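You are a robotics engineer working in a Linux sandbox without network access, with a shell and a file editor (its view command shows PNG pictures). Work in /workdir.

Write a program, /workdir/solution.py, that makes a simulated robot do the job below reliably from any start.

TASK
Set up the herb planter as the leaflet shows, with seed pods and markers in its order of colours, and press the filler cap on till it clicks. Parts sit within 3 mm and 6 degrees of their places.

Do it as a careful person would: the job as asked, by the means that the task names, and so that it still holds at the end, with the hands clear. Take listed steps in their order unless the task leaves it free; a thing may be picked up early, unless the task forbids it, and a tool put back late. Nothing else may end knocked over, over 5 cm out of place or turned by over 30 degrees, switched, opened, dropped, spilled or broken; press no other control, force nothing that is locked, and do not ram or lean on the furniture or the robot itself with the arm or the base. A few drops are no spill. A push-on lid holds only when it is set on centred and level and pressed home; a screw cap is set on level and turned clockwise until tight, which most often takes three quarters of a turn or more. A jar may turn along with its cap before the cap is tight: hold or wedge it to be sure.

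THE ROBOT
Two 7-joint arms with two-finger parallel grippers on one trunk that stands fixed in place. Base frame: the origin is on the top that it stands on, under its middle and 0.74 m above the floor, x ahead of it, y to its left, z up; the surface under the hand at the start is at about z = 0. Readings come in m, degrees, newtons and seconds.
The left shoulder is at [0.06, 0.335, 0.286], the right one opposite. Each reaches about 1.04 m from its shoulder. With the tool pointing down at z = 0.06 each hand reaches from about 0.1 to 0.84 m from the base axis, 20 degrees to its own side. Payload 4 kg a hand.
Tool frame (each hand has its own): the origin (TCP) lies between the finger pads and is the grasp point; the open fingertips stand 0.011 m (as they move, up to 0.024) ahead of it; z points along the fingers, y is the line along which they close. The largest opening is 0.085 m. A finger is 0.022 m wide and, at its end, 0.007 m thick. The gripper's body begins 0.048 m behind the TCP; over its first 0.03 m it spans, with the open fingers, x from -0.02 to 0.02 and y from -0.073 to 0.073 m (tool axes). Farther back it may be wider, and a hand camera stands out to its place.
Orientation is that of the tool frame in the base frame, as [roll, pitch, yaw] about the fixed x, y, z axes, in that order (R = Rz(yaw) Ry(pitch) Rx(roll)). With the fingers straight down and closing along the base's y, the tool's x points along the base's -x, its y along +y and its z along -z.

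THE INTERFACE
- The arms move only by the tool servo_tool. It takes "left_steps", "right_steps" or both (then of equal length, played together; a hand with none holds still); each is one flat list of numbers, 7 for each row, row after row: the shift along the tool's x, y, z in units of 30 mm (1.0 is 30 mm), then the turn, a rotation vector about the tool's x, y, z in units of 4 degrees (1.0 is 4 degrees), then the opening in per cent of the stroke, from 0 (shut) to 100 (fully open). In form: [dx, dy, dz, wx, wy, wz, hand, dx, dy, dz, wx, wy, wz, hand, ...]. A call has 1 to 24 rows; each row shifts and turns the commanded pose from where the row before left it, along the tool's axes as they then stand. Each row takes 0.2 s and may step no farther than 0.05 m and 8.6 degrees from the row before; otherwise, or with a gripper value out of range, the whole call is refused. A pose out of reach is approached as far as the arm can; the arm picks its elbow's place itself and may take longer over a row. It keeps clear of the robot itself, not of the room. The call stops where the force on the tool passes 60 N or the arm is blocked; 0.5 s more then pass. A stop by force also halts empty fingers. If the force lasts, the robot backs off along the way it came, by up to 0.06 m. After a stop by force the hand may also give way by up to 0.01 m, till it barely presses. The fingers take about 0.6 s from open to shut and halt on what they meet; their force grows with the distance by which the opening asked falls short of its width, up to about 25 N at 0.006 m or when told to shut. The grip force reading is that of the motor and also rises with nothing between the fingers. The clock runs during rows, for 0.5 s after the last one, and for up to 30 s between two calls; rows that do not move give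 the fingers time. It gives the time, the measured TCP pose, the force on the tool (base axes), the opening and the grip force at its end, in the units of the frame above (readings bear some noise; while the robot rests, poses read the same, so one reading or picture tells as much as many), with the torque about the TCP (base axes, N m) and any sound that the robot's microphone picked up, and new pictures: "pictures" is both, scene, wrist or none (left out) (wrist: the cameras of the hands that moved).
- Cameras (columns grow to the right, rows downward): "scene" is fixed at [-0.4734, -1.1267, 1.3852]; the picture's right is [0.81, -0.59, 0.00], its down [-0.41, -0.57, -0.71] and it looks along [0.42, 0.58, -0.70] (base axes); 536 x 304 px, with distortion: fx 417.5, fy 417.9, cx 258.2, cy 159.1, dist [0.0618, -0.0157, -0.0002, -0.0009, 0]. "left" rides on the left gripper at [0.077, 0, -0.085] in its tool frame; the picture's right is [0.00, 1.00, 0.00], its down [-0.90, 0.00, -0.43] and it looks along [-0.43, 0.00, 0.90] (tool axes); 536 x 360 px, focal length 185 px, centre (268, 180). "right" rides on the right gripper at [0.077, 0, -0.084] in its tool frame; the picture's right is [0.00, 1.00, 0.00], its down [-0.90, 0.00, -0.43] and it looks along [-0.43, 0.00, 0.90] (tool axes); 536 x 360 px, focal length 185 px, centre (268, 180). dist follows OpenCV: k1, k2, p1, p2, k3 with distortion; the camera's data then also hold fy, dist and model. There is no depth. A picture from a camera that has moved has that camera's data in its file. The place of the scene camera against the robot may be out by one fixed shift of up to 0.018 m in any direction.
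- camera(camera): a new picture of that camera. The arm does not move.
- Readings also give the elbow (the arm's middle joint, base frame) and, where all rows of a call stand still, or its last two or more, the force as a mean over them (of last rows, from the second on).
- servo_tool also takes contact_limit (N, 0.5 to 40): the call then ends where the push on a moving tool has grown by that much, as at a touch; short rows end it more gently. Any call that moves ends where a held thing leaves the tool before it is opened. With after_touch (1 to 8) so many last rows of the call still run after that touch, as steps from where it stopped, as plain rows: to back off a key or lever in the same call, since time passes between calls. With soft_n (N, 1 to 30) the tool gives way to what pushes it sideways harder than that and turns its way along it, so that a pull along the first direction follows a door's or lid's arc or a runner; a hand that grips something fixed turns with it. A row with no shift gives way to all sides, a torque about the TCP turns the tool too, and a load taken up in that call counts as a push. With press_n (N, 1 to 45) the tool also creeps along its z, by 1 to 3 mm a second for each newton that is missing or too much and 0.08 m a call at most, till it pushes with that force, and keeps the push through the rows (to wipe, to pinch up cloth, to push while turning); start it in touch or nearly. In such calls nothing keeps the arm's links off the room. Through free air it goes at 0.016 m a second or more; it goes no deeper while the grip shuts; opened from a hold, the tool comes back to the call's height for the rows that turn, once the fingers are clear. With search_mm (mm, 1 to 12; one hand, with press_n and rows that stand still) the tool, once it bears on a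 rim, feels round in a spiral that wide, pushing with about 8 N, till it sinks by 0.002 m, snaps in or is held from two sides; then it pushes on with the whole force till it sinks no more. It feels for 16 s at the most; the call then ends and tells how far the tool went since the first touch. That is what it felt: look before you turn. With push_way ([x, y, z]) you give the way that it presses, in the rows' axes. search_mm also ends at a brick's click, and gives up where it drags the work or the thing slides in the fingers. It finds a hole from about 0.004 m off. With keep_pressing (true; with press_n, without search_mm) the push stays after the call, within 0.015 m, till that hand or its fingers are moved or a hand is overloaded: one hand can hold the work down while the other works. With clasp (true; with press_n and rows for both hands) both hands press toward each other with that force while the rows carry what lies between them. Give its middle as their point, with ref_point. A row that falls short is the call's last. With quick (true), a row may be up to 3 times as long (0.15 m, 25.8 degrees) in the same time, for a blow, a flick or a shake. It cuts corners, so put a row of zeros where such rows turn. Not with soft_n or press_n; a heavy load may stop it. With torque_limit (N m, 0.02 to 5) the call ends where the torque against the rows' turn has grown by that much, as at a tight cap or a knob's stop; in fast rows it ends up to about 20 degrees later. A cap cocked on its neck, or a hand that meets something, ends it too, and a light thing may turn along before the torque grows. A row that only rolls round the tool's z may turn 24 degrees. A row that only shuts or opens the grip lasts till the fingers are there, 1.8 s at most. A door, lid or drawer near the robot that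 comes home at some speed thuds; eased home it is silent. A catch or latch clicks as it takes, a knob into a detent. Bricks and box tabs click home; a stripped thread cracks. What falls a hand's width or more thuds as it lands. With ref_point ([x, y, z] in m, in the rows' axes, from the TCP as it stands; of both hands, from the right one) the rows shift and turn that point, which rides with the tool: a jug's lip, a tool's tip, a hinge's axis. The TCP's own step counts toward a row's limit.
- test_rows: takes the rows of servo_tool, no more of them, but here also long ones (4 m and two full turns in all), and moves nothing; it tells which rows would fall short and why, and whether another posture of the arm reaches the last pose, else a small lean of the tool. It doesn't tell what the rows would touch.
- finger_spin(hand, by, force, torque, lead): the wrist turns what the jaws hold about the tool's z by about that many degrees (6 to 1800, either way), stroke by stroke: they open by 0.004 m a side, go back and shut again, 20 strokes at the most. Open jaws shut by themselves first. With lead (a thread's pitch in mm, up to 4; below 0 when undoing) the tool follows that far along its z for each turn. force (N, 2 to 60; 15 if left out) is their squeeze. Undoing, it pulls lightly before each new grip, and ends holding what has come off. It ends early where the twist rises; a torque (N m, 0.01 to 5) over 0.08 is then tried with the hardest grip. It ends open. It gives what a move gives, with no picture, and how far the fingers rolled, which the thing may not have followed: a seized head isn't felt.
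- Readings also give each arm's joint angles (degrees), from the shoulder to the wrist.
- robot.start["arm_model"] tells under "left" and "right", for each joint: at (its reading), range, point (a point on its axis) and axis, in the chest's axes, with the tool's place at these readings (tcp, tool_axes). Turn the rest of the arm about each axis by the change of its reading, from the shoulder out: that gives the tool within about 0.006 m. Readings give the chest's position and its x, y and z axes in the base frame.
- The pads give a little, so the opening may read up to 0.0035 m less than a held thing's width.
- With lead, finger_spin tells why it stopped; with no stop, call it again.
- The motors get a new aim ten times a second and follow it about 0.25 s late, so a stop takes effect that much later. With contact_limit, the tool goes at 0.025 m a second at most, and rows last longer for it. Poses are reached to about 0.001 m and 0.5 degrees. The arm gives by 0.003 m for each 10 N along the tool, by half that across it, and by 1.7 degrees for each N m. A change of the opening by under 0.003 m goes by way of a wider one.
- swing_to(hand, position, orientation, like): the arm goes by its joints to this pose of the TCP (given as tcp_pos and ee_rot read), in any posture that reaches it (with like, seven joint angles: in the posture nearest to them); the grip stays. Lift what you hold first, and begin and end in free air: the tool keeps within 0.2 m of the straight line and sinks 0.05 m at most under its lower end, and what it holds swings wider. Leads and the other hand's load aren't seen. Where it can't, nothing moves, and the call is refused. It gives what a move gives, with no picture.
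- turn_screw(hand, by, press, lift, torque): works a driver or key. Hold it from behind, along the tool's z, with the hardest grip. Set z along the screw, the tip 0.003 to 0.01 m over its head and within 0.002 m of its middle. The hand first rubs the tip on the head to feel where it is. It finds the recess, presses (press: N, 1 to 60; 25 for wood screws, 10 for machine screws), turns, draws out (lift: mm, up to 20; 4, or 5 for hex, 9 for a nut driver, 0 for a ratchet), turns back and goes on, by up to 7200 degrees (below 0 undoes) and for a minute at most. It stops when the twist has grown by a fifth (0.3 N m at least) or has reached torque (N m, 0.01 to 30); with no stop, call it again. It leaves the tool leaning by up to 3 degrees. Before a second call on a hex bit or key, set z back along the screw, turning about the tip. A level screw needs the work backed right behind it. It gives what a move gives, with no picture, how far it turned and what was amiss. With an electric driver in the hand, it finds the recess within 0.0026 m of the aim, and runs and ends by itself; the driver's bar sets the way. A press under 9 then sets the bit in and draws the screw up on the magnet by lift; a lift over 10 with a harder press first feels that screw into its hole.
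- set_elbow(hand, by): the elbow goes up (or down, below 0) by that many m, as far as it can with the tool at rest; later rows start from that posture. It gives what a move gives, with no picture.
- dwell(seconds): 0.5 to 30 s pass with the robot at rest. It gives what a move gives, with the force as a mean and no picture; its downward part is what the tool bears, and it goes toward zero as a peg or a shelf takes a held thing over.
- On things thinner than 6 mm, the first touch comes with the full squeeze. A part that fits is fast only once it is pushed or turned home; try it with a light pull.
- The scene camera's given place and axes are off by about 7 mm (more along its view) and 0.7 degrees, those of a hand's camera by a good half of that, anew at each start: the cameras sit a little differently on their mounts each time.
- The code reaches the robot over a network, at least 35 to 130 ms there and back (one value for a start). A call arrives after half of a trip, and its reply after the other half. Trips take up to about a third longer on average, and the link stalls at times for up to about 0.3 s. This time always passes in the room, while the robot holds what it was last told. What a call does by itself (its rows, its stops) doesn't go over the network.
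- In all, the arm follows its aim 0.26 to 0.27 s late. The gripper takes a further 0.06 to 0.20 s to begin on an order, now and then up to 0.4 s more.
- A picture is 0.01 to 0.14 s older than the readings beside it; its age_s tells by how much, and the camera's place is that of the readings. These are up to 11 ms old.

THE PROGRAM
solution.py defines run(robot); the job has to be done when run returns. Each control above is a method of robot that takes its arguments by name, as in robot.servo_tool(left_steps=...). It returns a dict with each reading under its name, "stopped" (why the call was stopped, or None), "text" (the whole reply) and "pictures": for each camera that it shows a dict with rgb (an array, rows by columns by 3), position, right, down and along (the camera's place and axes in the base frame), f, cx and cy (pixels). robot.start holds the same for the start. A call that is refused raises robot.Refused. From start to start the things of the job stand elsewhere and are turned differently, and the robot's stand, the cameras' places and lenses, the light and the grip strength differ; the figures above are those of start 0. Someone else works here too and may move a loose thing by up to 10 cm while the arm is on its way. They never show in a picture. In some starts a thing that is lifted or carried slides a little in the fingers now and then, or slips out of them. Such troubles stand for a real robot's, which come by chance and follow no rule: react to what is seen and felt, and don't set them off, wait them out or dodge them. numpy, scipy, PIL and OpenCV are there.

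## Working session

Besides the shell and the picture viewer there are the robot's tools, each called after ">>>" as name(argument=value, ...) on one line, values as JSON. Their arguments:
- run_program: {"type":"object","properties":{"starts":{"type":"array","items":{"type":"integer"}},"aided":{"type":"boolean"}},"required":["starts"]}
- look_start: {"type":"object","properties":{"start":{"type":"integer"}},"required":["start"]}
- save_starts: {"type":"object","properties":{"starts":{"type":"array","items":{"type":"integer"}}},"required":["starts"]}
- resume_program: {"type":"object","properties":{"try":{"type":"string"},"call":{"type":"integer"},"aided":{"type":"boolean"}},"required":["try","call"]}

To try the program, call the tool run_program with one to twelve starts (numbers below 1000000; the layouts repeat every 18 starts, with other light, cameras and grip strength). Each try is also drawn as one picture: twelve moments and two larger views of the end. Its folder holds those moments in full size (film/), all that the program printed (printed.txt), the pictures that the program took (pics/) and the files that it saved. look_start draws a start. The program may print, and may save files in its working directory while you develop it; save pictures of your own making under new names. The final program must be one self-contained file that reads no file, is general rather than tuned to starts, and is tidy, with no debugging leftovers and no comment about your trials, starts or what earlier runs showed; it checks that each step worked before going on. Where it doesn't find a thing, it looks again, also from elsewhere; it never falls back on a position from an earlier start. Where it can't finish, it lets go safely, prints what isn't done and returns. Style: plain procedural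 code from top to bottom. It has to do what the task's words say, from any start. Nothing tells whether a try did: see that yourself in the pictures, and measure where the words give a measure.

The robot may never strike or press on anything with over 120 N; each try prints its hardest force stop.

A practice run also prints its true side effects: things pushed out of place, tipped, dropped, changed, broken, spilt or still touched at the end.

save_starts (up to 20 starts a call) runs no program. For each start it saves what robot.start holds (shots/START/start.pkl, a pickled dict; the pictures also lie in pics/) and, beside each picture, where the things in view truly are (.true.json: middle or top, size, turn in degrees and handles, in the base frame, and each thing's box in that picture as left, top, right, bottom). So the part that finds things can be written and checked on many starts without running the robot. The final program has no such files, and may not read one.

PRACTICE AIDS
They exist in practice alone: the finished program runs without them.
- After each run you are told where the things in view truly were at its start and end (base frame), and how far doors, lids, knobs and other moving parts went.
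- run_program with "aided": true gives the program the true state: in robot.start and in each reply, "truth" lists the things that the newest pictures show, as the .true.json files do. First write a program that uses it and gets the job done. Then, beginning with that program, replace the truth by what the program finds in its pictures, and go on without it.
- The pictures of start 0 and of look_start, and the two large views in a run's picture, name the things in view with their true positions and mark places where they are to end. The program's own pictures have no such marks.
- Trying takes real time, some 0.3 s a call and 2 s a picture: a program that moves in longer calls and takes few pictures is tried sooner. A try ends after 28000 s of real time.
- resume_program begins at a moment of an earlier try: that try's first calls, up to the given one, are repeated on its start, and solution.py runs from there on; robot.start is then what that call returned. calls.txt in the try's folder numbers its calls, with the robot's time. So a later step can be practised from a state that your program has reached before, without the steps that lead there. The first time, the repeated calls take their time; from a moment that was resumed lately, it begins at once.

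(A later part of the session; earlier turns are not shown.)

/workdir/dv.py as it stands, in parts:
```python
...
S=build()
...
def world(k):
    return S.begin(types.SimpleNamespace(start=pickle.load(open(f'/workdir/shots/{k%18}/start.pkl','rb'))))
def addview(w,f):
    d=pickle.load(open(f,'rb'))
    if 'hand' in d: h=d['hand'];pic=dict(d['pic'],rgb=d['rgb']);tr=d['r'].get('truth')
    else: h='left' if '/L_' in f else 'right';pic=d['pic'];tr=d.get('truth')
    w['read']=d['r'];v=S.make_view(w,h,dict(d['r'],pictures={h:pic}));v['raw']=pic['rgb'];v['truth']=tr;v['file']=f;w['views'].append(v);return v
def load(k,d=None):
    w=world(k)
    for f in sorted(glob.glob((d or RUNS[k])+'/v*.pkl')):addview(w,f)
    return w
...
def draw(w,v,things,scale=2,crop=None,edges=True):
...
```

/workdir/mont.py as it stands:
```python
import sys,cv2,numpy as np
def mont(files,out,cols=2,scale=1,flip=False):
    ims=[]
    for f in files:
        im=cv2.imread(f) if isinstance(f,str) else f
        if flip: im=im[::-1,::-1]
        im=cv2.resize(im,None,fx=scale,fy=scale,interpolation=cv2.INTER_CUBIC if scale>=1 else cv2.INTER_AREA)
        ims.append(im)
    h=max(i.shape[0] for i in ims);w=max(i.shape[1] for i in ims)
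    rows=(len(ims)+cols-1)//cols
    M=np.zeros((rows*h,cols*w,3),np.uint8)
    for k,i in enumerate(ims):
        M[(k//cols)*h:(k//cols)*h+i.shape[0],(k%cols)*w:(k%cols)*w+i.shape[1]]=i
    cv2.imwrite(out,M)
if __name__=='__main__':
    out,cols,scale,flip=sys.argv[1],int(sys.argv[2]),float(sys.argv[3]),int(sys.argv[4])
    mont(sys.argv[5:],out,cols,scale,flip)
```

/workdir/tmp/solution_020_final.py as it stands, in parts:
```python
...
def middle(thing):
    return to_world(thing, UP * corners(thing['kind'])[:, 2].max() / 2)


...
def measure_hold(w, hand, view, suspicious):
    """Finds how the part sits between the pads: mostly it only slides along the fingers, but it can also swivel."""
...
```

```bash
cd /workdir; cat an.sh; for k in 59 63 64 65 66 67 68 69 70 71 72 77; do echo "== $k $(grep -a -E 'planter is set|Not done' runs/021_start$k/printed.txt)"; done; grep -a -n "PICK cap" runs/021_start59/printed.txt | head -3; awk '/PICK cap/{f=1} f' runs/021_start59/printed.txt | head -75 | cut -c1-210
```

```text
#!/bin/bash
# anomalies of a run, each with the PICK line before it
python3 - "$1" "${2:-170}" <<'P'
import sys,re
last='';W=int(sys.argv[2]);pic=0;out=[]
for l in open(f'/workdir/runs/{sys.argv[1]}/printed.txt'):
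    l=re.sub(r'np\.float\d\d|array','',l.rstrip());l=re.sub(r' +',' ',l).replace('[ ','[')
    if l.startswith(' pic '):pic=int(l.split()[1]);continue
    if l.startswith('PICK') and 'FAILED' not in l:
        last=l;hops=0
        if 'goal None' in l:out.append(last);last=''
        continue
    bad=bool(re.search(r'FAILED|LIFT|NUDGE|FINGERTIPS|IN A SEAT|GONE|DOUBT|NO PLAN|NO HOVER|NOT SEATED|no route|Not done|set up|refused|Traceback|Error|^END|not found|fall short',l))
    if l.startswith(' . ') and re.search(r'left the|blocked|heard|force on|slip',l) and "'snap'" not in l and 'changed by as' not in l:bad=True;l=re.sub(r' err .* F ',' F ',l)
    if l.startswith(' lower'):
        hops+=1;bad=hops in(4,21)
    m=re.match(r' hold .*match (\S+) (\d+).*shift \[(.*?)\] \[(.*?)\]',l)
    if m:bad=max(map(lambda x:abs(float(x)),m[3].split()))>3 or max(map(lambda x:abs(float(x)),m[4].split()))>3 or float(m[1])<0.4
    if bad:
        if last:out.append(last);last=''
        out.append(f'  [{pic}]'+l)
import itertools
print('\n'.join(o[:W] for o,_ in itertools.groupby(out)))
P
== 59 Not done: 1 x cap, 1 x gauge, 4 x cup, 4 x pod, 4 x marker, 4 x dome, click of the cap
== 63 The planter is set up.
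== 64 The planter is set up.
== 65 The planter is set up.
== 66 The planter is set up.
== 67 The planter is set up.
== 68 The planter is set up.
== 69 The planter is set up.
== 70 The planter is set up.
== 71 The planter is set up.
== 72 Not done: 1 x dome
== 77 The planter is set up.
266:PICK cap left lean 10 total 2.6 [ 0.134  -0.0011 -0.    ] tilt 0 goal -108 t 343.3
291:PICK cap left lean 10 total 2.6 [ 0.1341 -0.0009  0.    ] tilt 0 goal -108 t 370.4
312:PICK cap left lean 10 total 2.6 [ 0.1342 -0.0008  0.    ] tilt 0 goal -108 t 385.6
PICK cap left lean 10 total 2.6 [ 0.134  -0.0011 -0.    ] tilt 0 goal -108 t 343.3
   . r 346.9 n 1 p [ 0.369 -0.249  0.227] err [-0.2 -0.6  0.1] 0.3 elb 6 q7 -92.3 F [-0.8, 0.3, 0.8] w 0.0855 {'swing': [0, 0, 0, 0, 0, 0, 0]}  
   . r 350.0 n 1 p [ 0.367 -0.443  0.28 ] err [ 0.4 -0.2  0.4] 0.1 elb 5 q7 -45.8 F [0.5, 0.5, 0.3] w 0.0855 {'swing': [2, 0, 2, 0, 0, 0, 0]}  
   . r 353.2 n 1 p [ 0.249 -0.6    0.34 ] err [-0.5 -0.2  0.4] 0.1 elb 3 q7 1.1 F [0.5, 0.3, -0.7] w 0.0855 {'swing': [11, 0, 12, 0, -1, 0, 1]}  
   . l 355.4 n 1 p [0.33  0.112 0.251] err [-0.7 -0.2 -0.2] 0.1 elb 3 q7 -6.5 F [0.0, -0.1, 0.0] w 0.0851 {'swing': [-1, 0, -1, 0, 0, 0, 0]}  
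   . l 357.6 n 1 p [ 0.134 -0.003  0.163] err [-0.5  0.1 -0.2] 0.3 elb 10 q7 -13.5 F [0.6, 0.0, -0.2] w 0.0851 {'swing': [-1, 0, -1, 0, 0, 0, 0]}  
   test every row is in reach
   . l 359.0 n 1 p [ 0.135 -0.003  0.163] err [ 0.4 -0.1  0.2] 0.2 elb 9 q7 -13.4 F [0.0, 0.2, 0.9] w 0.053   
   pic 54
   refit gauge 1 match 0.52 58 [-0.1  0.7 -0.2] tilt 0
   . l 359.8 n 1 p [ 0.135 -0.003  0.163] err [-0.4 -0.1 -0.1] 0.4 elb 9 q7 -14.2 F [0.0, -0.5, 0.8] w 0.053   
   . l 362.1 n 8 p [ 0.135 -0.002  0.051] err [-0.1  0.2  0.8] 0.3 elb 13 q7 -13.0 F [0.4, 0.2, -0.7] w 0.053   
   . l 362.9 n 1 p [ 0.135 -0.003  0.052] err [ 0.2 -0.2  0.4] 0.1 elb 10 q7 -13.0 F [0.1, 0.4, 1.0] w 0.053   
   pic 55
   refit gauge 1 match 0.22 76 [0.  0.3 0.1] tilt 0
DOUBT gauge [ 0.1     0.0775 -0.    ] 0.64
   . l 364.9 n 7 p [ 0.135 -0.004  0.152] err [ 0.2 -1.5  0.3] 0.1 elb 11 q7 -14.1 F [0.7, 0.2, -0.2] w 0.053   
   . l 366.8 n 1 p [0.166 0.039 0.18 ] err [ 0.3  0.1 -0. ] 0.3 elb 13 q7 -0.5 F [-0.4, -0.5, -0.5] w 0.053 {'swing': [-2, 0, -2, 0, 0, 0, -1]}  
   . l 368.1 n 1 p [0.166 0.039 0.18 ] err [ 0.  -0.1 -0.1] 0.5 elb 12 q7 -0.3 F [-0.6, -0.4, -0.1] w 0.0851   
   pic 56
   . l 369.5 n 1 p [0.087 0.022 0.18 ] err [-0.   0.2 -0.3] 0.3 elb 10 q7 -1.0 F [-0.1, 0.3, 0.4] w 0.0851 {'swing': [-1, 0, -2, 0, 1, 0, -1]}  
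   . l 370.4 n 1 p [0.087 0.021 0.18 ] err [ 0.1 -0.1  0. ] 0.2 elb 10 q7 -1.0 F [0.2, -0.2, 0.7] w 0.0851   
   pic 57
survey 4 views 2 need 0.0348
   refit gauge 2 match 0.53 128 [0.1 0.7 0.3] tilt 2
PICK cap left lean 10 total 2.6 [ 0.1341 -0.0009  0.    ] tilt 0 goal -108 t 370.4
   . l 372.5 n 1 p [ 0.135 -0.003  0.163] err [-0.1 -0.1 -0.2] 0.3 elb 7 q7 -13.9 F [-0.4, 0.7, -0.1] w 0.0851 {'swing': [-1, 0, -1, 0, 1, 0, -1]}  
   test every row is in reach
   . l 373.4 n 1 p [ 0.135 -0.003  0.163] err [-0.2  0.   0.2] 0.1 elb 7 q7 -13.9 F [0.4, 0.1, -0.3] w 0.0851   
   pic 58
   refit gauge 1 match 0.56 58 [-0.2  0.6 -0.1] tilt 0
   . l 374.8 n 1 p [ 0.136 -0.002  0.163] err [ 0.9 -0.  -0.2] 0.5 elb 9 q7 -13.0 F [0.3, 0.4, -0.4] w 0.0532   
   . l 377.0 n 8 p [ 0.136 -0.002  0.051] err [ 0.7 -0.   0.1] 0.2 elb 11 q7 -12.5 F [-0.3, 0.0, 0.5] w 0.0532   
   . l 377.9 n 1 p [ 0.136 -0.002  0.051] err [-0.1  0.2  0. ] 0.1 elb 13 q7 -12.5 F [-0.1, 0.7, 0.2] w 0.0532   
   pic 59
   refit gauge 1 match 0.22 76 [0.1 0.1 0. ] tilt 0
DOUBT gauge [0.1    0.0777 0.    ] 0.53
   . l 380.1 n 8 p [ 0.134 -0.002  0.152] err [-1.5 -0.2  0.5] 0.4 elb 9 q7 -14.0 F [0.0, 0.5, 0.5] w 0.0532   
   . l 382.0 n 1 p [0.167 0.039 0.18 ] err [ 0.7  0.5 -0.2] 0.2 elb 15 q7 -1.0 F [0.8, 0.3, -0.5] w 0.0532 {'swing': [-2, 0, -3, 0, 1, 0, -1]}  
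   . l 383.2 n 1 p [0.166 0.039 0.179] err [-1.2 -0.4 -0.5] 0.1 elb 14 q7 -1.1 F [0.0, -0.1, 0.1] w 0.0854   
   pic 60
   . l 384.8 n 1 p [0.086 0.021 0.18 ] err [-0.6  0.  -0.1] 0.1 elb 12 q7 -0.7 F [0.0, 0.1, -0.1] w 0.0854 {'swing': [-1, 0, -2, 0, 1, 0, -1]}  
   . l 385.6 n 1 p [0.087 0.022 0.18 ] err [ 0.3  0.2 -0.1] 0.2 elb 11 q7 -0.6 F [-0.1, -0.1, -0.6] w 0.0854   
   pic 61
survey 4 views 2 need 0.0303
   refit gauge 2 match 0.53 126 [-0.1  0.7  0.7] tilt 2
PICK cap left lean 10 total 2.6 [ 0.1342 -0.0008  0.    ] tilt 0 goal -108 t 385.6
   . l 387.7 n 1 p [ 0.135 -0.002  0.163] err [ 0.1  0.3 -0. ] 0.2 elb 11 q7 -13.6 F [-0.2, -0.2, -0.4] w 0.0854 {'swing': [-1, 0, -2, 0, 1, 0, -1]}  
   test every row is in reach
   . l 388.7 n 1 p [ 0.135 -0.002  0.163] err [-0.2 -0.2  0. ] 0.1 elb 12 q7 -13.6 F [0.1, 0.0, -0.2] w 0.0854   
   pic 62
   refit gauge 1 match 0.56 58 [-0.2  0.1 -0.2] tilt 0
   . l 390.1 n 1 p [ 0.135 -0.002  0.163] err [-0.1  0.1  0. ] 0.2 elb 11 q7 -13.6 F [-0.2, 0.4, -0.8] w 0.0533   
   . l 392.3 n 8 p [ 0.135 -0.003  0.051] err [ 0.2 -0.9  0.6] 0.1 elb 11 q7 -13.3 F [0.1, -0.4, 0.6] w 0.0533   
   . l 393.1 n 1 p [ 0.135 -0.003  0.051] err [ 0.   0.  -0.1] 0.1 elb 11 q7 -13.3 F [-0.1, -0.5, 0.6] w 0.0533   
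   pic 63
   refit gauge 1 match 0.20 75 [-0.2  0.2  0.1] tilt 0
DOUBT gauge [0.1001 0.0779 0.    ] 0.51
   . l 395.5 n 8 p [ 0.136 -0.003  0.151] err [0.4 0.2 0.2] 0.1 elb 13 q7 -14.1 F [-0.4, -0.1, -0.4] w 0.0533   
   . l 397.4 n 1 p [0.167 0.039 0.18 ] err [0.6 0.  0.2] 0.2 elb 12 q7 -0.8 F [-0.3, 0.1, 0.3] w 0.0533 {'swing': [-1, 0, -2, 0, 1, 0, -1]}  
   . l 398.6 n 1 p [0.166 0.039 0.18 ] err [-0.2  0.  -0.1] 0.0 elb 12 q7 -0.8 F [0.8, -0.6, 0.4] w 0.0855   
   pic 64
   . l 400.1 n 1 p [0.087 0.022 0.18 ] err [-0.1  0.3  0.1] 0.2 elb 12 q7 -1.1 F [-0.2, -0.2, -0.4] w 0.0855 {'swing': [-1, 0, -2, 0, 1, 0, -1]}  
   . l 400.9 n 1 p [0.087 0.022 0.18 ] err [ 0.4 -0.1  0.1] 0.2 elb 12 q7 -1.0 F [-0.2, -0.1, -0.6] w 0.0855   
   pic 65
survey 4 views 2 need 0.0341
   refit gauge 2 match 0.56 127 [-0.2  0.4  0.3] tilt 2
PICK cap left lean 10 total 2.6 [ 0.1341 -0.0008 -0.    ] tilt 0 goal -108 t 400.9
   . l 403.1 n 1 p [ 0.136 -0.002  0.162] err [ 0.7  0.1 -0.8] 0.0 elb 10 q7 -13.6 F [-0.4, -0.9, 0.4] w 0.0855 {'swing': [-1, 0, -2, 0, 1, 0, -1]}  
   test every row is in reach
   . l 404.0 n 1 p [ 0.135 -0.002  0.162] err [-0.3 -0.2  0.2] 0.2 elb 11 q7 -13.6 F [0.5, -0.8, 0.4] w 0.0855   
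   pic 66
   refit gauge 1 match 0.55 60 [ 0.1  0.2 -0.2] tilt 0
   . l 405.4 n 1 p [ 0.135 -0.002  0.162] err [ 0.4 -0.1  0. ] 0.2 elb 11 q7 -13.6 F [0.8, 0.1, -0.6] w 0.0534   
   . l 407.6 n 8 p [ 0.134 -0.002  0.052] err [-1.1  0.5  1. ] 0.2 elb 14 q7 -13.4 F [-0.5, 0.6, -0.4] w 0.0534   
```

```bash
cd /workdir && ./an.sh 021_start72 200; for k in 63 64 65 66 67 68 69 70 71 77; do echo "=== $k"; ./an.sh 021_start$k 150; done
```

```text
PICK dome right lean 0 total 3.3 [0.5038 -0.5103 0. ] tilt 0 goal 108 t 967.5
  [112] . r 993.7 n 9 p [0.503 -0.51 0.172] F [-0.2, 0.4, -0.9] w 0.0 stopped in row 9 (right hand): the held thing left the tool; the commanded pose is now the measured one {'heard': 'thud'}
  [112]PUT FAILED, lost
PICK dome left lean -10 total 3.0 [0.4049 -0.2649 0.008 ] tilt 0 goal -42 t 1156.7
  [140]DOUBT dome [0.4053 -0.2649 0.008 ] 0.68
  [143]GONE dome [0.4053 -0.2649 0.008 ]
PICK dome right lean 20 total 3.0 [0.2409 -0.4444 0.008 ] tilt 0 goal 108 t 1273.7
  [155]NO PLAN dome None
  [161]GONE dome [0.6619 -0.0122 0.0503]
  [161]The work had to be broken off: ValueError('cannot reshape of size 0 into shape (0,2)')
  [161]Traceback (most recent call last):
  [161]ValueError: cannot reshape of size 0 into shape (0,2)
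  [161]Not done: 1 x dome
  [161]END t 1364.5 calls 696 pics 161
=== 63
PICK dome right lean 10 total 3.0 [0.2677 -0.6116 0. ] tilt 0 goal -42 t 1072.0
  [133]The planter is set up.
  [133]END t 1195.9 calls 712 pics 133
=== 64
PICK cap left lean 40 total 2.3 [0.0939 0.4699 -0. ] tilt 0 goal -108 t 251.9
  [38]DOUBT cap [0.0908 0.468 -0. ] 0.60
PICK cup right lean 60 total 1.6 [0.1997 0.0356 0.0138] tilt 78 goal None t 514.2
PICK red pod right lean 0 total 2.9 [0.2145 0.1273 -0. ] tilt 0 goal 108 t 660.7
  [78]DOUBT red pod [0.2147 0.1271 -0. ] 0.85
  [80]GONE red pod [0.2147 0.1271 -0. ]
PICK red pod right lean -80 total 2.3 [0.2064 0.1864 0.0121] tilt 83 goal None t 844.5
PICK red pod left lean -60 total 1.9 [0.1674 0.1471 0.0141] tilt 83 goal None t 893.6
PICK dome right lean -10 total 3.1 [0.4395 -0.2852 0. ] tilt 0 goal -42 t 1318.9
  [155]The planter is set up.
  [155]END t 1467.5 calls 833 pics 155
=== 65
PICK green pod right lean 0 total 2.9 [0.3817 -0.7279 -0. ] tilt 0 goal -108 t 575.0
  [72]DOUBT green pod [0.3817 -0.7279 -0. ] 0.91
  [74]GONE green pod [0.3817 -0.7279 -0. ]
PICK green pod right lean 90 total 3.2 [0.3454 -0.6825 0.0122] tilt 83 goal None t 750.8
  [91]PUT FAILED, lost
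PICK green pod right lean -80 total 3.0 [0.3304 -0.6547 0.0122] tilt 83 goal None t 804.3
PICK green pod right lean -40 total 1.8 [0.3169 -0.6917 0.0141] tilt 83 goal -108 t 848.5
  [102] lower [0 3] [2.7 0.1 2.3]
PICK green marker right lean 0 total 3.3 [0.3319 0.171 0.008 ] tilt 0 goal -108 t 931.3
  [108] . r 949.1 n 8 p [0.332 0.17 0.183] F [-1.1, 0.2, 0.0] w 0.0002 stopped in row 8 (right hand): the held thing left the tool; the commanded pose
  [108]PUT FAILED, lost
PICK yellow marker right lean 0 total 3.4 [0.2615 0.1711 0.008 ] tilt 0 goal 42 t 1015.4
  [120] hold yellow marker match 0.79 30 shift [-0. 0. 4.6] [-0. 0. 0.] slid 0.79 free 0.79 [-0. 0. 4.6] 0.0
PICK green marker right lean 120 total 2.3 [0.4136 0.1685 0.0299] tilt 118 goal None t 1105.3
PICK dome right lean 10 total 3.0 [0.3403 -0.5109 0.008 ] tilt 0 goal -42 t 1354.1
  [162]The planter is set up.
  [162]END t 1474.2 calls 813 pics 162
=== 66
PICK purple pod right lean -100 total 2.6 [0.2056 -0.5197 0.0121] tilt 83 goal None t 686.3
PICK yellow pod right lean -90 total 2.3 [0.5245 -0.4341 0.0121] tilt 83 goal None t 787.6
PICK dome right lean 20 total 2.7 [0.2379 -0.392 0.008 ] tilt 0 goal -42 t 1223.1
  [137]The planter is set up.
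  [137]END t 1333.7 calls 759 pics 137
=== 67
PICK gauge left lean 10 total 3.1 [0.2335 0.5025 -0. ] tilt 0 goal -108 t 311.6
  [43] hold gauge match 0.38 57 shift [-0. -0. -0.] [0. 0. -0.] slid 0.38 free 0.42 [-21.5 -0. 9.9] 10.4
PICK dome right lean 30 total 2.8 [0.2259 -0.3977 0.008 ] tilt 0 goal 42 t 1132.9
  [134]The planter is set up.
  [134]END t 1244.9 calls 699 pics 134
=== 68
PICK dome left lean 30 total 2.5 [0.2146 -0.3337 0.0083] tilt 15 goal 42 t 1144.5
  [134]The planter is set up.
  [134]END t 1282.9 calls 736 pics 134
=== 69
PICK cup left lean 0 total 3.0 [0.1277 -0.064 -0. ] tilt 0 goal -42 t 414.5
  [51]DOUBT cup [0.1276 -0.0641 -0. ] 0.89
  [53]GONE cup [0.1276 -0.0641 -0. ]
PICK dome right lean 50 total 1.7 [0.1622 -0.3638 0.008 ] tilt 14 goal -42 t 1175.8
  [142]The planter is set up.
  [142]END t 1283.3 calls 725 pics 142
=== 70
PICK gauge right lean 0 total 3.3 [0.4853 -0.0353 0. ] tilt 0 goal -108 t 269.4
  [41] hold gauge match 0.39 48 shift [-0. -0. -0.5] [-0. 0. 0.] slid 0.39 free 0.50 [-21.2 -0. 3.6] 12.0
PICK yellow marker right lean 0 total 3.4 [0.2616 0.1711 0.008 ] tilt 0 goal 42 t 760.1
  [91]DOUBT yellow marker [0.2616 0.1711 0.008 ] 0.67
PICK dome right lean 10 total 3.0 [0.3119 -0.4892 0.008 ] tilt 0 goal -42 t 1046.6
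  [135]The planter is set up.
  [135]END t 1146.4 calls 698 pics 135
=== 71
PICK dome right lean 10 total 3.0 [0.2582 -0.5546 0. ] tilt 0 goal -42 t 1131.7
  [133]The planter is set up.
  [133]END t 1251.7 calls 678 pics 133
=== 77
PICK cap left lean 10 total 2.7 [0.1342 -0.0009 0. ] tilt 0 goal -108 t 227.8
  [37]DOUBT cap [0.1343 -0.0009 0. ] 0.86
  [37]DOUBT gauge [0.1003 0.0774 0. ] 0.60
  [41]GONE cap [0.1343 -0.0009 0. ]
PICK cap right lean 10 total 2.7 [0.1686 0.0484 0. ] tilt 0 goal -108 t 298.0
  [48] hold cap match 0.80 56 shift [-7.2 0. 6.9] [-0. -11.5 0. ] slid 0.49 free 0.80 [-7.2 0. 6.9] 11.5
PICK dome right lean 20 total 2.9 [0.2497 -0.4001 0.008 ] tilt 0 goal -42 t 1142.1
  [142]The planter is set up.
  [142]END t 1260.0 calls 691 pics 142
```

View /workdir/runs/021_start72/film.png

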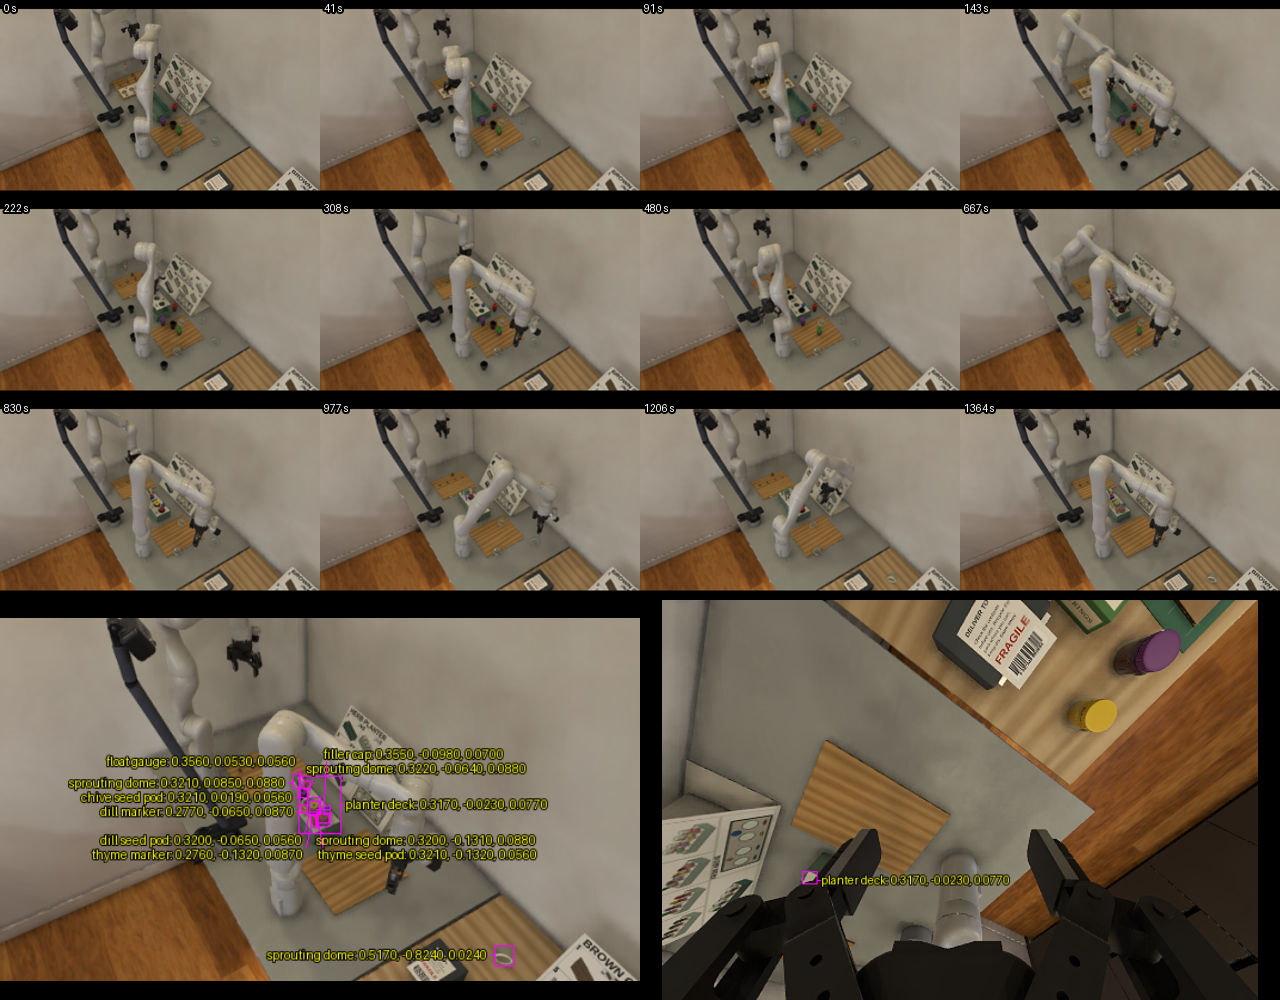

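```bash
cd /workdir && awk '/PUT FAILED, lost/{f=1} f' runs/021_start72/printed.txt | grep -a -v '^   \. ' | grep -a -v '^   pic' | cut -c1-170 | head -48; grep -a -A22 Traceback runs/021_start72/printed.txt | cut -c1-150; echo ======; awk '/PICK cap right/{f=1} /PICK gauge/{f=0} f' runs/021_start77/printed.txt | cut -c1-190 | sed 's/elb.* F / F /'
```

```text
PUT FAILED, lost
survey 49 views 5 need 0.0358
spots ring []
  AUDIT deck [-0.4  0.3 -0. ] tilt 0/0; green pod [-0.5  1.3 -0.5] tilt 0/0; green marker [ 1.   1.2 -0.8] tilt 0/0; purple pod [-0.4  0.3 -0.5] tilt 0/0; purple marker [
survey 115 views 10 need 0.0151
spots ring [0.16 0.16 0.14]
   spot [ 0.6939 -0.207   0.044 ] [0.] ('dome', 0.14, 277, 150) leaning
   spot [ 0.6939 -0.167   0.036 ] [0.] ('dome', 0.41, 71, 154) leaning
  AUDIT deck [-0.4  0.3 -0. ] tilt 0/0; green pod [-0.5  1.3 -0.5] tilt 0/0; green marker [ 1.   1.2 -0.8] tilt 0/0; purple pod [-0.4  0.3 -0.5] tilt 0/0; purple marker [
survey 417 views 26 need 0.153
spots ring [0.19 0.17 0.17 0.17 0.16 0.16 0.15 0.15 0.15 0.15 0.15 0.15 0.15 0.14
 0.14 0.14]
   spot [ 0.661  -0.1295  0.032 ] [0.] ('dome', 0.39, 109, 94) leaning
   spot [0.631  0.0405 0.032 ] [0.] ('dome', -0.0, 0, 25) leaning
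   spot [ 0.6335 -0.0995  0.032 ] [0.] ('dome', 0.0, 41, 144) leaning
   spot [0.6685 0.043  0.024 ] [0.] ('dome', -0.0, 0, 25) leaning
   spot [ 0.671  -0.0895  0.032 ] [0.] ('dome', 0.34, 59, 95) leaning
   spot [ 0.6035 -0.0745  0.032 ] [0.] ('dome', 0.29, 76, 91) leaning
   spot [ 0.506  -0.1795  0.032 ] [0.] ('dome', 0.27, 437, 97) leaning
   spot [ 0.6935 -0.0845  0.004 ] [0.] ('dome', 0.32, 68, 62) leaning
   spot [ 0.6085 -0.0045  0.032 ] [0.] ('dome', 0.0, 28, 35) leaning
   spot [ 0.6585 -0.017   0.024 ] [0.] ('dome', 0.44, 46, 169) leaning
   spot [ 0.3185 -0.037   0.0968] [0.0648] ('dome', 0.18, 456, 90) leaning
   spot [ 0.6935 -0.1045  0.044 ] [0.] ('dome', 0.29, 48, 175) leaning
  AUDIT deck [-0.4  0.3 -0. ] tilt 0/0; green pod [-0.5  1.3 -0.5] tilt 0/0; green marker [ 1.   1.2 -0.8] tilt 0/0; purple pod [-0.4  0.3 -0.5] tilt 0/0; purple marker [
PICK dome left lean -10 total 3.0 [ 0.4049 -0.2649  0.008 ] tilt 0 goal -42 t 1156.7
   test every row is in reach
  AUDIT dome [ 0.3  0.1 -0.5] tilt 0/0 
   refit dome 1 match 0.06 232 [-0.2 -0.   0. ] tilt 0
DOUBT dome [ 0.4053 -0.2649  0.008 ] 0.68
  AUDIT dome [ 64.3 -10.9  -0.5] tilt 0/0 
survey 4 views 3 need 0.0
   refit dome 3 match 0.09 481 [-0.1  0.7 -0.4] tilt 0
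GONE dome [ 0.4053 -0.2649  0.008 ]
survey 46 views 7 need 0.0247
spots ring [0.69 0.2  0.19 0.16 0.15 0.14]
   spot [ 0.3403 -0.2524  0.012 ] [0.008] ('dome', 0.73, 858, 1) standing
  AUDIT deck [-0.4  0.3 -0. ] tilt 0/0; green pod [-0.5  1.3 -0.5] tilt 0/0; green marker [ 1.   1.2 -0.8] tilt 0/0; purple pod [-0.4  0.3 -0.5] tilt 0/0; purple marker [
PICK dome right lean 10 total 3.1 [ 0.3414 -0.2541  0.008 ] tilt 0 goal 42 t 1232.8
   test every row is in reach
  AUDIT dome [ 0.3 -0.3 -0.5] tilt 0/0 
  AUDIT dome [ 0.3 -0.1 -0.5] tilt 0/0 
PUT dome score 1.5 [ 0.3207 -0.0647  0.068 ]
   test every row is in reach
  hold dome match 0.66 186 shift [ 2.7 -0.3  0.7] [ 0.1  0.2 -0. ] slid 0.37 free 0.66 [ 2.7 -0.3  0.7] 0.3
  AUDIT dome [ 0.7 -0.8  1.6] tilt 0/0; dome [ 1.1 -1.2 -1.6] tilt 0/0; dome [-1.3  0.8  0.4] tilt 0/0 
  lower [0 0] [-0.6 -0.3  1.1]
   refit dome 1 match 0.52 173 [0.9 0.1 0.2] tilt 2
Traceback (most recent call last):
  File "solution.py", line 2088, in run
    set_up(w)
    ~~~~~~^^^
  File "solution.py", line 2080, in set_up
    if not do_step(w, kind):
           ~~~~~~~^^^^^^^^^
  File "solution.py", line 2057, in do_step
    look_again(w, parts)
    ~~~~~~~~~~^^^^^^^^^^
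  File "solution.py", line 1430, in look_again
    search(w, gone[0]['p'], views)
    ~~~~~~^^^^^^^^^^^^^^^^^^^^^^^^
  File "solution.py", line 1389, in search
    views = survey(w, table_points(w, (centre - reach, centre + reach)), wanted, views)
  File "solution.py", line 1249, in survey
    count(view)
    ~~~~~^^^^^^
  File "solution.py", line 1244, in count
    directions, quality = sight_lines(view, camera(w, view), points)
                          ~~~~~~~~~~~^^^^^^^^^^^^^^^^^^^^^^^^^^^^^^^
  File "solution.py", line 1226, in sight_lines
    shown = sample(view['free'], project(view, cam, points).reshape(-1, len(points), 2)).reshape(rays.shape[:-1])
======
PICK cap right lean 10 total 2.7 [0.1686 0.0484 0.    ] tilt 0 goal -108 t 298.0
   . r 302.4 n 1 p [0.168 0.05  0.163] err [-0.1 -0.4 -0.4] 0.2  F [-0.1, 0.1, 0.4] w 0.0854 {'swing': [-1, 0, -1, 0, 0, 0, 0]}  
   test every row is in reach
   . r 303.3 n 1 p [0.168 0.05  0.163] err [-0.1  0.2  0.3] 0.1  F [0.4, -0.8, 0.5] w 0.0854   
   pic 46
   . r 304.6 n 1 p [0.168 0.05  0.163] err [0.2 0.2 0.1] 0.4  F [0.4, -0.8, -0.7] w 0.0532   
   . r 306.8 n 8 p [0.168 0.05  0.049] err [ 0.3  0.2 -1.7] 0.1  F [1.3, -0.4, 1.0] w 0.0532   
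   . r 307.6 n 1 p [0.168 0.05  0.049] err [ 0.  -0.2  0.2] 0.0  F [0.6, 0.0, 0.2] w 0.0532   
   pic 47
   refit cup 1 match 0.00 0 [ 0. -0.  0.] tilt 0
   . r 308.9 n 3 p [0.167 0.05  0.034] err [-0.7 -0.3 -0.3] 0.1  F [0.3, -1.1, 0.0] w 0.0532 {'contact_limit': 4}  
   . r 309.7 n 1 p [0.167 0.05  0.034] err [-0.6 -0.2 -0.1] 0.1  F [0.0, -0.6, -0.3] w 0.0532   
   . r 311.4 n 1 p [0.167 0.05  0.035] err [0.3 0.2 1. ] 0.0  F [0.0, 0.7, 0.0] w 0.0276   
   . r 313.8 n 8 p [0.168 0.051 0.164] err [0.4 1.5 1. ] 0.0  F [-0.1, 0.3, 0.5] w 0.0276   
PUT cap score 1.1 [ 0.4044 -0.2471  0.0591]
   . r 316.1 n 1 p [ 0.331 -0.071  0.163] err [ 0.1 -0.3 -0.2] 0.1  F [0.0, -0.5, -0.4] w 0.0276 {'swing': [-1, 0, 0, 0, 0, 0, 0]}  
   . r 318.4 n 1 p [ 0.406 -0.247  0.162] err [-0.3  0.1 -0.6] 0.1  F [-0.2, 0.0, -0.5] w 0.0276 {'swing': [0, 0, 0, 0, 0, 0, 0]}  
   test every row is in reach
   . r 319.2 n 1 p [ 0.406 -0.247  0.162] err [0.  0.3 0.1] 0.1  F [0.2, -0.6, 1.0] w 0.0276   
   pic 48
  hold cap match 0.80 56 shift [-7.2  0.   6.9] [ -0.  -11.5   0. ] slid 0.49 free 0.80 [-7.2  0.   6.9] 11.5
   . r 320.4 n 2 p [ 0.407 -0.247  0.163] err [ 0.2 -0.1  0.6] 0.2  F [-0.4, 0.7, -0.8] w 0.0276   
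   . r 322.0 n 5 p [ 0.405 -0.247  0.111] err [-1.6  0.5 -1. ] 0.2  F [-0.2, 0.3, 0.6] w 0.0276   
   . r 322.8 n 1 p [ 0.408 -0.249  0.112] err [ 0.9 -1.6  0.5] 0.2  F [0.8, -0.7, 0.1] w 0.0276   
   . r 323.6 n 1 p [ 0.407 -0.247  0.111] err [ 0.4 -0.1 -0.8] 0.5  F [1.0, 0.2, 0.4] w 0.0276   
   . r 325.6 n 7 p [ 0.408 -0.246  0.099] err [1.5 0.9 6.9] 0.2  F [0.4, -0.1, 0.7] w 0.0276 {'contact_limit': 4} stopped in row 7 (right hand): the force on the tool changed b
  lower [0. 0.] [ 1.5  0.9 -1.1]
   . r 327.4 n 6 p [ 0.408 -0.246  0.098] err [ 0.4  0.3 -0.5] 0.2  F [-3.8, 0.4, 14.6] w 0.0276 {'press_n': 14, 'push_way': [-0.026176948307873156, 0.0017447302854578777, 0.99
   . r 344.3 n 6 p [ 0.402 -0.245  0.096] err [-6.7  0.9 -2.8] 0.6  F [-1.4, -3.1, 5.3] w 0.0276 {'press_n': 17, 'push_way': [-0.02966624408511076, 0.0017445601772797207, 0.999
   . r 346.1 n 6 p [ 0.403 -0.246  0.093] err [ 0.9 -0.8 -2.3] 0.3  F [-2.8, -6.2, 20.1] w 0.0276 {'press_n': 20, 'push_way': [-0.02966624408511076, -0.0034891150403264697, 0.9
   . r 347.5 n 1 p [ 0.402 -0.246  0.093] err [-0.2 -0.1 -0.1] 0.0  F [-0.3, -0.6, 0.0] w 0.0358   
   . r 349.5 n 6 p [ 0.402 -0.244  0.146] err [-1.   1.7 -7. ] 0.5  F [-0.1, -0.6, -0.2] w 0.0358   
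```

```bash
cd /workdir && cat dv.py t30.py; ls runs/021_start72 | head -5; grep -a -h -A1 " hold " runs/021_start*/printed.txt | grep -a -A1 "hold cap\|hold gauge" | cut -c1-200
```

```text
# offline helpers: build the module from src and load recorded views
import glob,pickle,sys,types,importlib,numpy as np,cv2,time
from mont import mont
np.set_printoptions(precision=4,suppress=True,linewidth=200)
def build():
    files=sorted(glob.glob('/workdir/src/[a-k]_*.py'));files.insert(1,'/workdir/src/dev.py')
    src=''.join(open(f).read()+'\n' for f in files);open('/workdir/tmp/S.py','w').write(src);sys.path.insert(0,'/workdir/tmp')
    import S;return S
S=build()
RUNS={int(d.split('start')[1]):d for d in sorted(glob.glob('/workdir/runs/01[01]_start*'))}
def world(k):
    return S.begin(types.SimpleNamespace(start=pickle.load(open(f'/workdir/shots/{k%18}/start.pkl','rb'))))
def addview(w,f):
    d=pickle.load(open(f,'rb'))
    if 'hand' in d: h=d['hand'];pic=dict(d['pic'],rgb=d['rgb']);tr=d['r'].get('truth')
    else: h='left' if '/L_' in f else 'right';pic=d['pic'];tr=d.get('truth')
    w['read']=d['r'];v=S.make_view(w,h,dict(d['r'],pictures={h:pic}));v['raw']=pic['rgb'];v['truth']=tr;v['file']=f;w['views'].append(v);return v
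def load(k,d=None):
    w=world(k)
    for f in sorted(glob.glob((d or RUNS[k])+'/v*.pkl')):addview(w,f)
    return w
KIND={'planter deck':'deck','pod cup':'cup','sprouting dome':'dome','filler cap':'cap','float gauge':'gauge'}
COL=dict(basil='green',chive='purple',dill='yellow',thyme='red')
def truth(views):
    T={}
    for v in views:
        for t in v['truth'] or []:T[t['name'],tuple(t['centre'])]=t
    out=[]
    for (n,c),t in T.items():
        kind=KIND.get(n) or ('pod' if 'seed' in n else 'marker' if 'marker' in n else None)
        if kind is None:continue
        th=S.new_thing(kind,np.array(c)-[0,0,t['size'][2]/2],S.turn(S.UP,t['yaw']),COL.get(n.split()[0]));th['c']=np.array(c);th['tilt']=t['tilt'];out.append(th)
    return out
def draw(w,v,things,scale=2,crop=None,edges=True):
    cam=S.camera(w,v);im=cv2.resize(v['raw'][...,::-1],None,fx=scale,fy=scale,interpolation=cv2.INTER_CUBIC)
    cs,_=cv2.findContours(np.uint8(v['free']),cv2.RETR_LIST,cv2.CHAIN_APPROX_NONE);cv2.polylines(im,[np.int32(c*scale+scale//2) for c in cs],True,(0,255,255),1)
    for t in things:
        if ((S.middle(t)-cam[0])@cam[1])[2]<0.03:continue
        P,N,C=S.outline(t,v,cam);P=S.to_world(t,P);uv=S.project(v,cam,P);ok=S.in_sight(w,v,P,[t])
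        if not ok.any():continue
        off,st=S.find_edges(v,uv,N,C,1.5);hit=np.minimum(st/0.5,1)*np.exp(-0.5*(off/0.8)**2)
        for q,o,hh in zip(uv,ok,hit):
            if o:cv2.circle(im,tuple(np.int32(((q+0.5)*scale-0.5)*16)),8*max(1,scale//3),(255,255,0) if hh>0.5 else (255,0,255),-1,cv2.LINE_AA,4)
    if crop is not None:
        c=np.int32((S.project(v,cam,crop[0])+0.5)*scale);r=crop[1];im=cv2.copyMakeBorder(im,r,r,r,r,0);c=np.clip(c,0,[536*scale-1,360*scale-1]);im=im[c[1]:c[1]+2*r,c[0]:c[0]+2*r]
    return im[::-1,::-1].copy()
def loadcal(k):
    w=world(k);w['mount'],w['things']=pickle.load(open(f'/workdir/tmp/cal{k}.pkl','rb'))
    for f in sorted(glob.glob(RUNS[k]+'/v*.pkl')):addview(w,f)
    return w
def loadworld(k):
    w=world(k);w.update(pickle.load(open(f'/workdir/tmp/world{k}.pkl','rb')))
    for f in sorted(glob.glob(RUNS[k]+'/v*.pkl')):addview(w,f)
    return w
def strip(w,t,V,n=5,scale=6,r=130):
    vs=S.views_of(w,V,S.middle(t),n,[t]);return [draw(w,v,[t],scale,(S.middle(t),r)) for v in vs]+[np.zeros((2*r,2*r,3),np.uint8)]*(n-len(vs))
def rundir(d,upto=999,start=None):
    import re
    k=int(re.search(r'start(\d+)',d).group(1));w=world(k);fs=sorted(glob.glob(f'/workdir/runs/{d}/v*.pkl'))[:upto]
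    st=pickle.load(open(fs[-1],'rb'))['state'];w['mount']=st['mount']
    for f in fs:
        v=addview(w,f);v['held']=bool(pickle.load(open(f,'rb'))['state']['held'])
    w['all']=list(w['views']);w['views']=[v for v in w['views'] if not v['held']];w.update({a:b for a,b in st.items() if b is not None});return w
from dv import *
def state(d,n):
    x=pickle.load(open(f'runs/{d}/v{n:03d}.pkl','rb'));w=world(int(d.split('start')[1]));w.update({a:b for a,b in x['state'].items() if b is not None});w['read']=x['r'];w['failed']=[];w['held']={}
    return w
def flat(w):
    places=np.float64(S.grid((w['table'][0]+0.06,w['table'][1]-0.06),0.02,0)).reshape(-1,3);places[:,2]=S.FLOORS[1]*(S.distance(w['boards'],places)<0);w['flat']=places[S.off_edges(w,places)>0.05]
if __name__=='__main__':
  for d,n in (('018_start33',210),('018_start33',217),('018_start33',294),('018_start44',173),('018_start44',180),('017_start31',156)):
    w=state(d,n);o=state('018_start'+d[-2:],42);w['holders'],w['boards']=o['holders'],o['boards'];flat(w)
    t=[t for t in w['things'] if t['kind']=='marker' and 'seat' not in t][-1];t0=time.time()
    n_=len(list(S.pinches(t)));t1=time.time()
    p=S.plan_lift(w,t)
    print(d,n,S.name(t),S.middle(t),t['R'][2],n_,'%.1f %.1f s'%(t1-t0,time.time()-t1),p and (p['total'],p['hand'],p['across'],S.tool_pose(t['p'],t['R'],p['hold']),p['goal'][1]))
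calls.txt
film
film.png
pics
printed.txt
  hold cap match 0.63 35 shift [-0.   0.  -0.4] [-0.  0.  0.] slid 0.63 free 0.63 [-0.   0.  -0.4] 0.0
   . r 280.4 n 1 p [ 0.408 -0.21   0.166] err [ 0.2 -0.4  0. ] 0.2 elb 8 q7 -24.6 F [-0.2, 0.5, -0.1] w 0.0276   
--
  hold gauge match 0.52 46 shift [-0.   0.  -0.3] [-0.  0.  0.] slid 0.52 free 0.52 [-0.   0.  -0.3] 0.0
   . l 324.4 n 1 p [ 0.407 -0.046  0.213] err [-0.2  1.4  1.2] 0.2 elb 10 q7 27.3 F [-0.4, 0.6, 0.1] w 0.0137   
--
  hold cap match 0.71 32 shift [-0.   0.  -1.7] [ 0.  0. -0.] slid 0.71 free 0.71 [-0.   0.  -1.7] 0.0
   . l 310.6 n 1 p [0.405 0.144 0.162] err [-0.5 -0.5 -1.1] 0.1 elb 14 q7 30.7 F [0.0, 0.6, -0.7] w 0.0275   
--
  hold gauge match 0.73 42 shift [-0.  -0.  -1.1] [ 0. -0. -0.] slid 0.73 free 0.73 [-0.  -0.  -1.1] 0.0
   . l 355.1 n 1 p [0.408 0.302 0.211] err [ 0.1 -0.2  0. ] 0.3 elb 4 q7 -139.5 F [-0.3, 0.0, 1.0] w 0.0138   
--
  hold cap match 0.63 52 shift [-0.   0.  -0.7] [-0.  0. -0.] slid 0.63 free 0.63 [-0.   0.  -0.7] 0.0
   . r 298.6 n 1 p [ 0.405 -0.246  0.162] err [-0.1  0.1  0. ] 0.3 elb 9 q7 1.6 F [-0.7, 0.1, 0.6] w 0.0279   
--
  hold gauge match 0.53 44 shift [-0.   0.  -2.4] [-0. -0.  0.] slid 0.53 free 0.53 [-0.   0.  -2.4] 0.0
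   . r 333.4 n 1 p [ 0.407 -0.097  0.212] err [ 0.3 -0.   0.3] 0.5 elb 6 q7 26.7 F [0.0, 0.4, 0.0] w 0.014   
--
  hold cap match 0.85 56 shift [-0. -0.  0.] [-0. -0. -0.] slid 0.85 free 0.85 [-0. -0.  0.] 0.0
   . r 262.1 n 1 p [ 0.404 -0.248  0.162] err [-1.1 -0.6  0.1] 0.3 elb 5 q7 137.2 F [-0.6, -0.6, 0.2] w 0.028   
--
  hold gauge match 0.46 47 shift [ 0.  -0.  -0.4] [-0.  0.  0.] slid 0.46 free 0.46 [-16.3  -0.   -1.6] 12.0
   . l 311.8 n 1 p [ 0.408 -0.098  0.211] err [ 0.4 -0.2 -0.3] 0.3 elb 7 q7 38.6 F [-0.7, -0.1, -0.6] w 0.0141   
--
  hold cap match 0.53 51 shift [-0.  -0.   1.3] [ 0.  0. -0.] slid 0.53 free 0.53 [-0.  -0.   1.3] 0.0
   . l 299.0 n 1 p [ 0.354 -0.097  0.162] err [-0.1  0.2 -0.1] 0.1 elb 6 q7 -40.1 F [-0.2, 0.1, -0.5] w 0.0276   
--
  hold gauge match 0.38 57 shift [-0. -0. -0.] [ 0.  0. -0.] slid 0.38 free 0.42 [-21.5  -0.    9.9] 10.4
   . l 336.7 n 1 p [0.359 0.052 0.212] err [-0.3 -0.1 -0.1] 0.1 elb 9 q7 -23.5 F [-0.3, 0.4, -0.6] w 0.0141   
--
  hold cap match 0.73 57 shift [-0.  -0.   0.3] [ 0. -0.  0.] slid 0.73 free 0.73 [-0.  -0.   0.3] 0.0
  AUDIT cap [-0.1  0.5 -0.5] tilt 0/0; cap [-0.1  0.5 -0.8] tilt 0/0; cap [-0.1  0.5 -0.8] tilt 0/0 
--
  hold gauge match 0.72 48 shift [-0.  -0.  -0.7] [ 0. -0.  0.] slid 0.72 free 0.72 [-0.  -0.  -0.7] 0.0
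  AUDIT gauge [-0.3 -0.6 -0.6] tilt 0/1; gauge [-0.3 -0.6  0. ] tilt 0/1; gauge [-0.3 -0.6  0. ] tilt 0/1 
--
  hold cap match 0.65 51 shift [-0.   0.  -1.3] [-0. -0. -0.] slid 0.65 free 0.65 [-0.   0.  -1.3] 0.0
   . l 303.0 n 1 p [ 0.354 -0.197  0.161] err [-0.  -0.1 -1.1] 0.5 elb 10 q7 -0.6 F [-0.2, 0.3, 0.1] w 0.0277   
--
  hold gauge match 0.43 46 shift [ 0.   0.  -0.6] [-0.  0.  0.] slid 0.43 free 0.46 [ 1.1  0.2 -0.5] 1.1
   . l 346.9 n 1 p [ 0.356 -0.046  0.211] err [ 0.2 -0.1  0. ] 0.3 elb 5 q7 8.3 F [-0.4, 0.6, 0.2] w 0.0135   
--
  hold cap match 0.67 55 shift [-0.   0.  -0.3] [ 0. -0. -0.] slid 0.67 free 0.67 [-0.   0.  -0.3] 0.0
   . r 259.5 n 1 p [ 0.404 -0.245  0.163] err [-0.  -0.2 -0.1] 0.2 elb 6 q7 60.0 F [-0.1, 0.2, 0.5] w 0.0277   
--
  hold gauge match 0.39 48 shift [-0.  -0.  -0.5] [-0.  0.  0.] slid 0.39 free 0.50 [-21.2  -0.    3.6] 12.0
   . r 289.7 n 1 p [ 0.407 -0.097  0.211] err [-0.1  0.2 -0.3] 0.4 elb 9 q7 56.1 F [-0.3, -0.1, 0.0] w 0.0144   
--
  hold cap match 0.67 55 shift [-0.  -0.  -0.8] [-0.  0.  0.] slid 0.67 free 0.67 [-0.  -0.  -0.8] 0.0
   . r 298.0 n 1 p [ 0.354 -0.097  0.162] err [-0.1  0.1  0.1] 0.1 elb 6 q7 21.9 F [0.8, 0.0, -0.9] w 0.028   
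--
  hold gauge match 0.46 52 shift [-0.  -0.  -1.3] [ 0.  0. -0.] slid 0.46 free 0.51 [ 0.5 -0.2  3.1] 4.0
   . l 338.6 n 1 p [0.356 0.052 0.212] err [-0.1 -0.1  0. ] 0.2 elb 8 q7 -103.5 F [-0.2, 0.6, -0.4] w 0.0142   
--
  hold cap match 0.75 55 shift [-0.  -0.  -0.1] [ 0. -0.  0.] slid 0.75 free 0.75 [-0.  -0.  -0.1] 0.0
   . l 276.3 n 1 p [ 0.355 -0.096  0.161] err [ 0.4  0.8 -0.5] 0.2 elb 15 q7 78.2 F [0.0, 0.1, -0.4] w 0.028   
--
  hold gauge match 0.80 51 shift [-0.  -0.   0.2] [-0. -0. -0.] slid 0.80 free 0.80 [-0.  -0.   0.2] 0.0
   . l 312.2 n 1 p [0.356 0.052 0.211] err [-0.  -0.6  0. ] 0.2 elb 7 q7 91.6 F [0.6, 1.4, -0.1] w 0.014   
--
  hold cap match 0.80 56 shift [-7.2  0.   6.9] [ -0.  -11.5   0. ] slid 0.49 free 0.80 [-7.2  0.   6.9] 11.5
   . r 320.4 n 2 p [ 0.407 -0.247  0.163] err [ 0.2 -0.1  0.6] 0.2 elb 6 q7 -13.9 F [-0.4, 0.7, -0.8] w 0.0276   
--
  hold gauge match 0.40 48 shift [-0.   0.   0.3] [-0. -0.  0.] slid 0.40 free 0.46 [-20.4   0.    7.9] 15.4
   . r 375.9 n 1 p [ 0.406 -0.097  0.212] err [-0.2  0.1  0. ] 0.0 elb 8 q7 -33.7 F [0.1, -0.3, 0.2] w 0.014   
```

```bash
cd /workdir && cat > t37.py <<'EOF'
from dv import *
import sys
def held_view(d,n):
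    x=pickle.load(open(f'runs/{d}/v{n:03d}.pkl','rb'));w=world(int(d.split('start')[1]));w.update({a:b for a,b in x['state'].items() if b is not None})
    v=addview(w,f'runs/{d}/v{n:03d}.pkl');h=v['hand'];t=w['held'][h];return w,v,h,t
if __name__=='__main__':
    ims=[]
    for d,n in (('021_start77',48),('021_start67',None),('021_start63',None)):
        if n is None:
            n=next(i for i in range(30,60) if pickle.load(open(f'runs/{d}/v{i:03d}.pkl','rb'))['state']['held'] and list(pickle.load(open(f'runs/{d}/v{i:03d}.pkl','rb'))['state']['held'].values())[0]['kind']=='cap')
        w,v,h,t=held_view(d,n);p,R=v['tool']
        t.update(p=p+R@t['hold'][0],R=R@t['hold'][1]);a=dict(t)
        ims.append(draw(w,v,[],6,(S.middle(t),210)));ims.append(draw(w,v,[t],6,(S.middle(t),210)))
        S.measure_hold(w,h,v,True);ims.append(draw(w,v,[t],6,(S.middle(a),210)))
    cv2.imwrite('tmp/a.png',np.vstack([np.hstack(ims[i:i+3]) for i in range(0,len(ims),3)]))
EOF
python t37.py
```

```text
  hold cap match 0.80 56 shift [-7.2  0.   6.9] [ -0.  -11.5   0. ] slid 0.49 free 0.80 [-7.2  0.   6.9] 11.5
  hold cap match 0.75 56 shift [-5.9 -0.1  5.8] [  0.  -11.7   0. ] slid 0.53 free 0.75 [-5.9 -0.1  5.8] 11.7
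  hold cap match 0.63 35 shift [-0.   0.  -0.4] [-0.  0.  0.] slid 0.63 free 0.69 [-4.4  0.   4.8] 9.0
```

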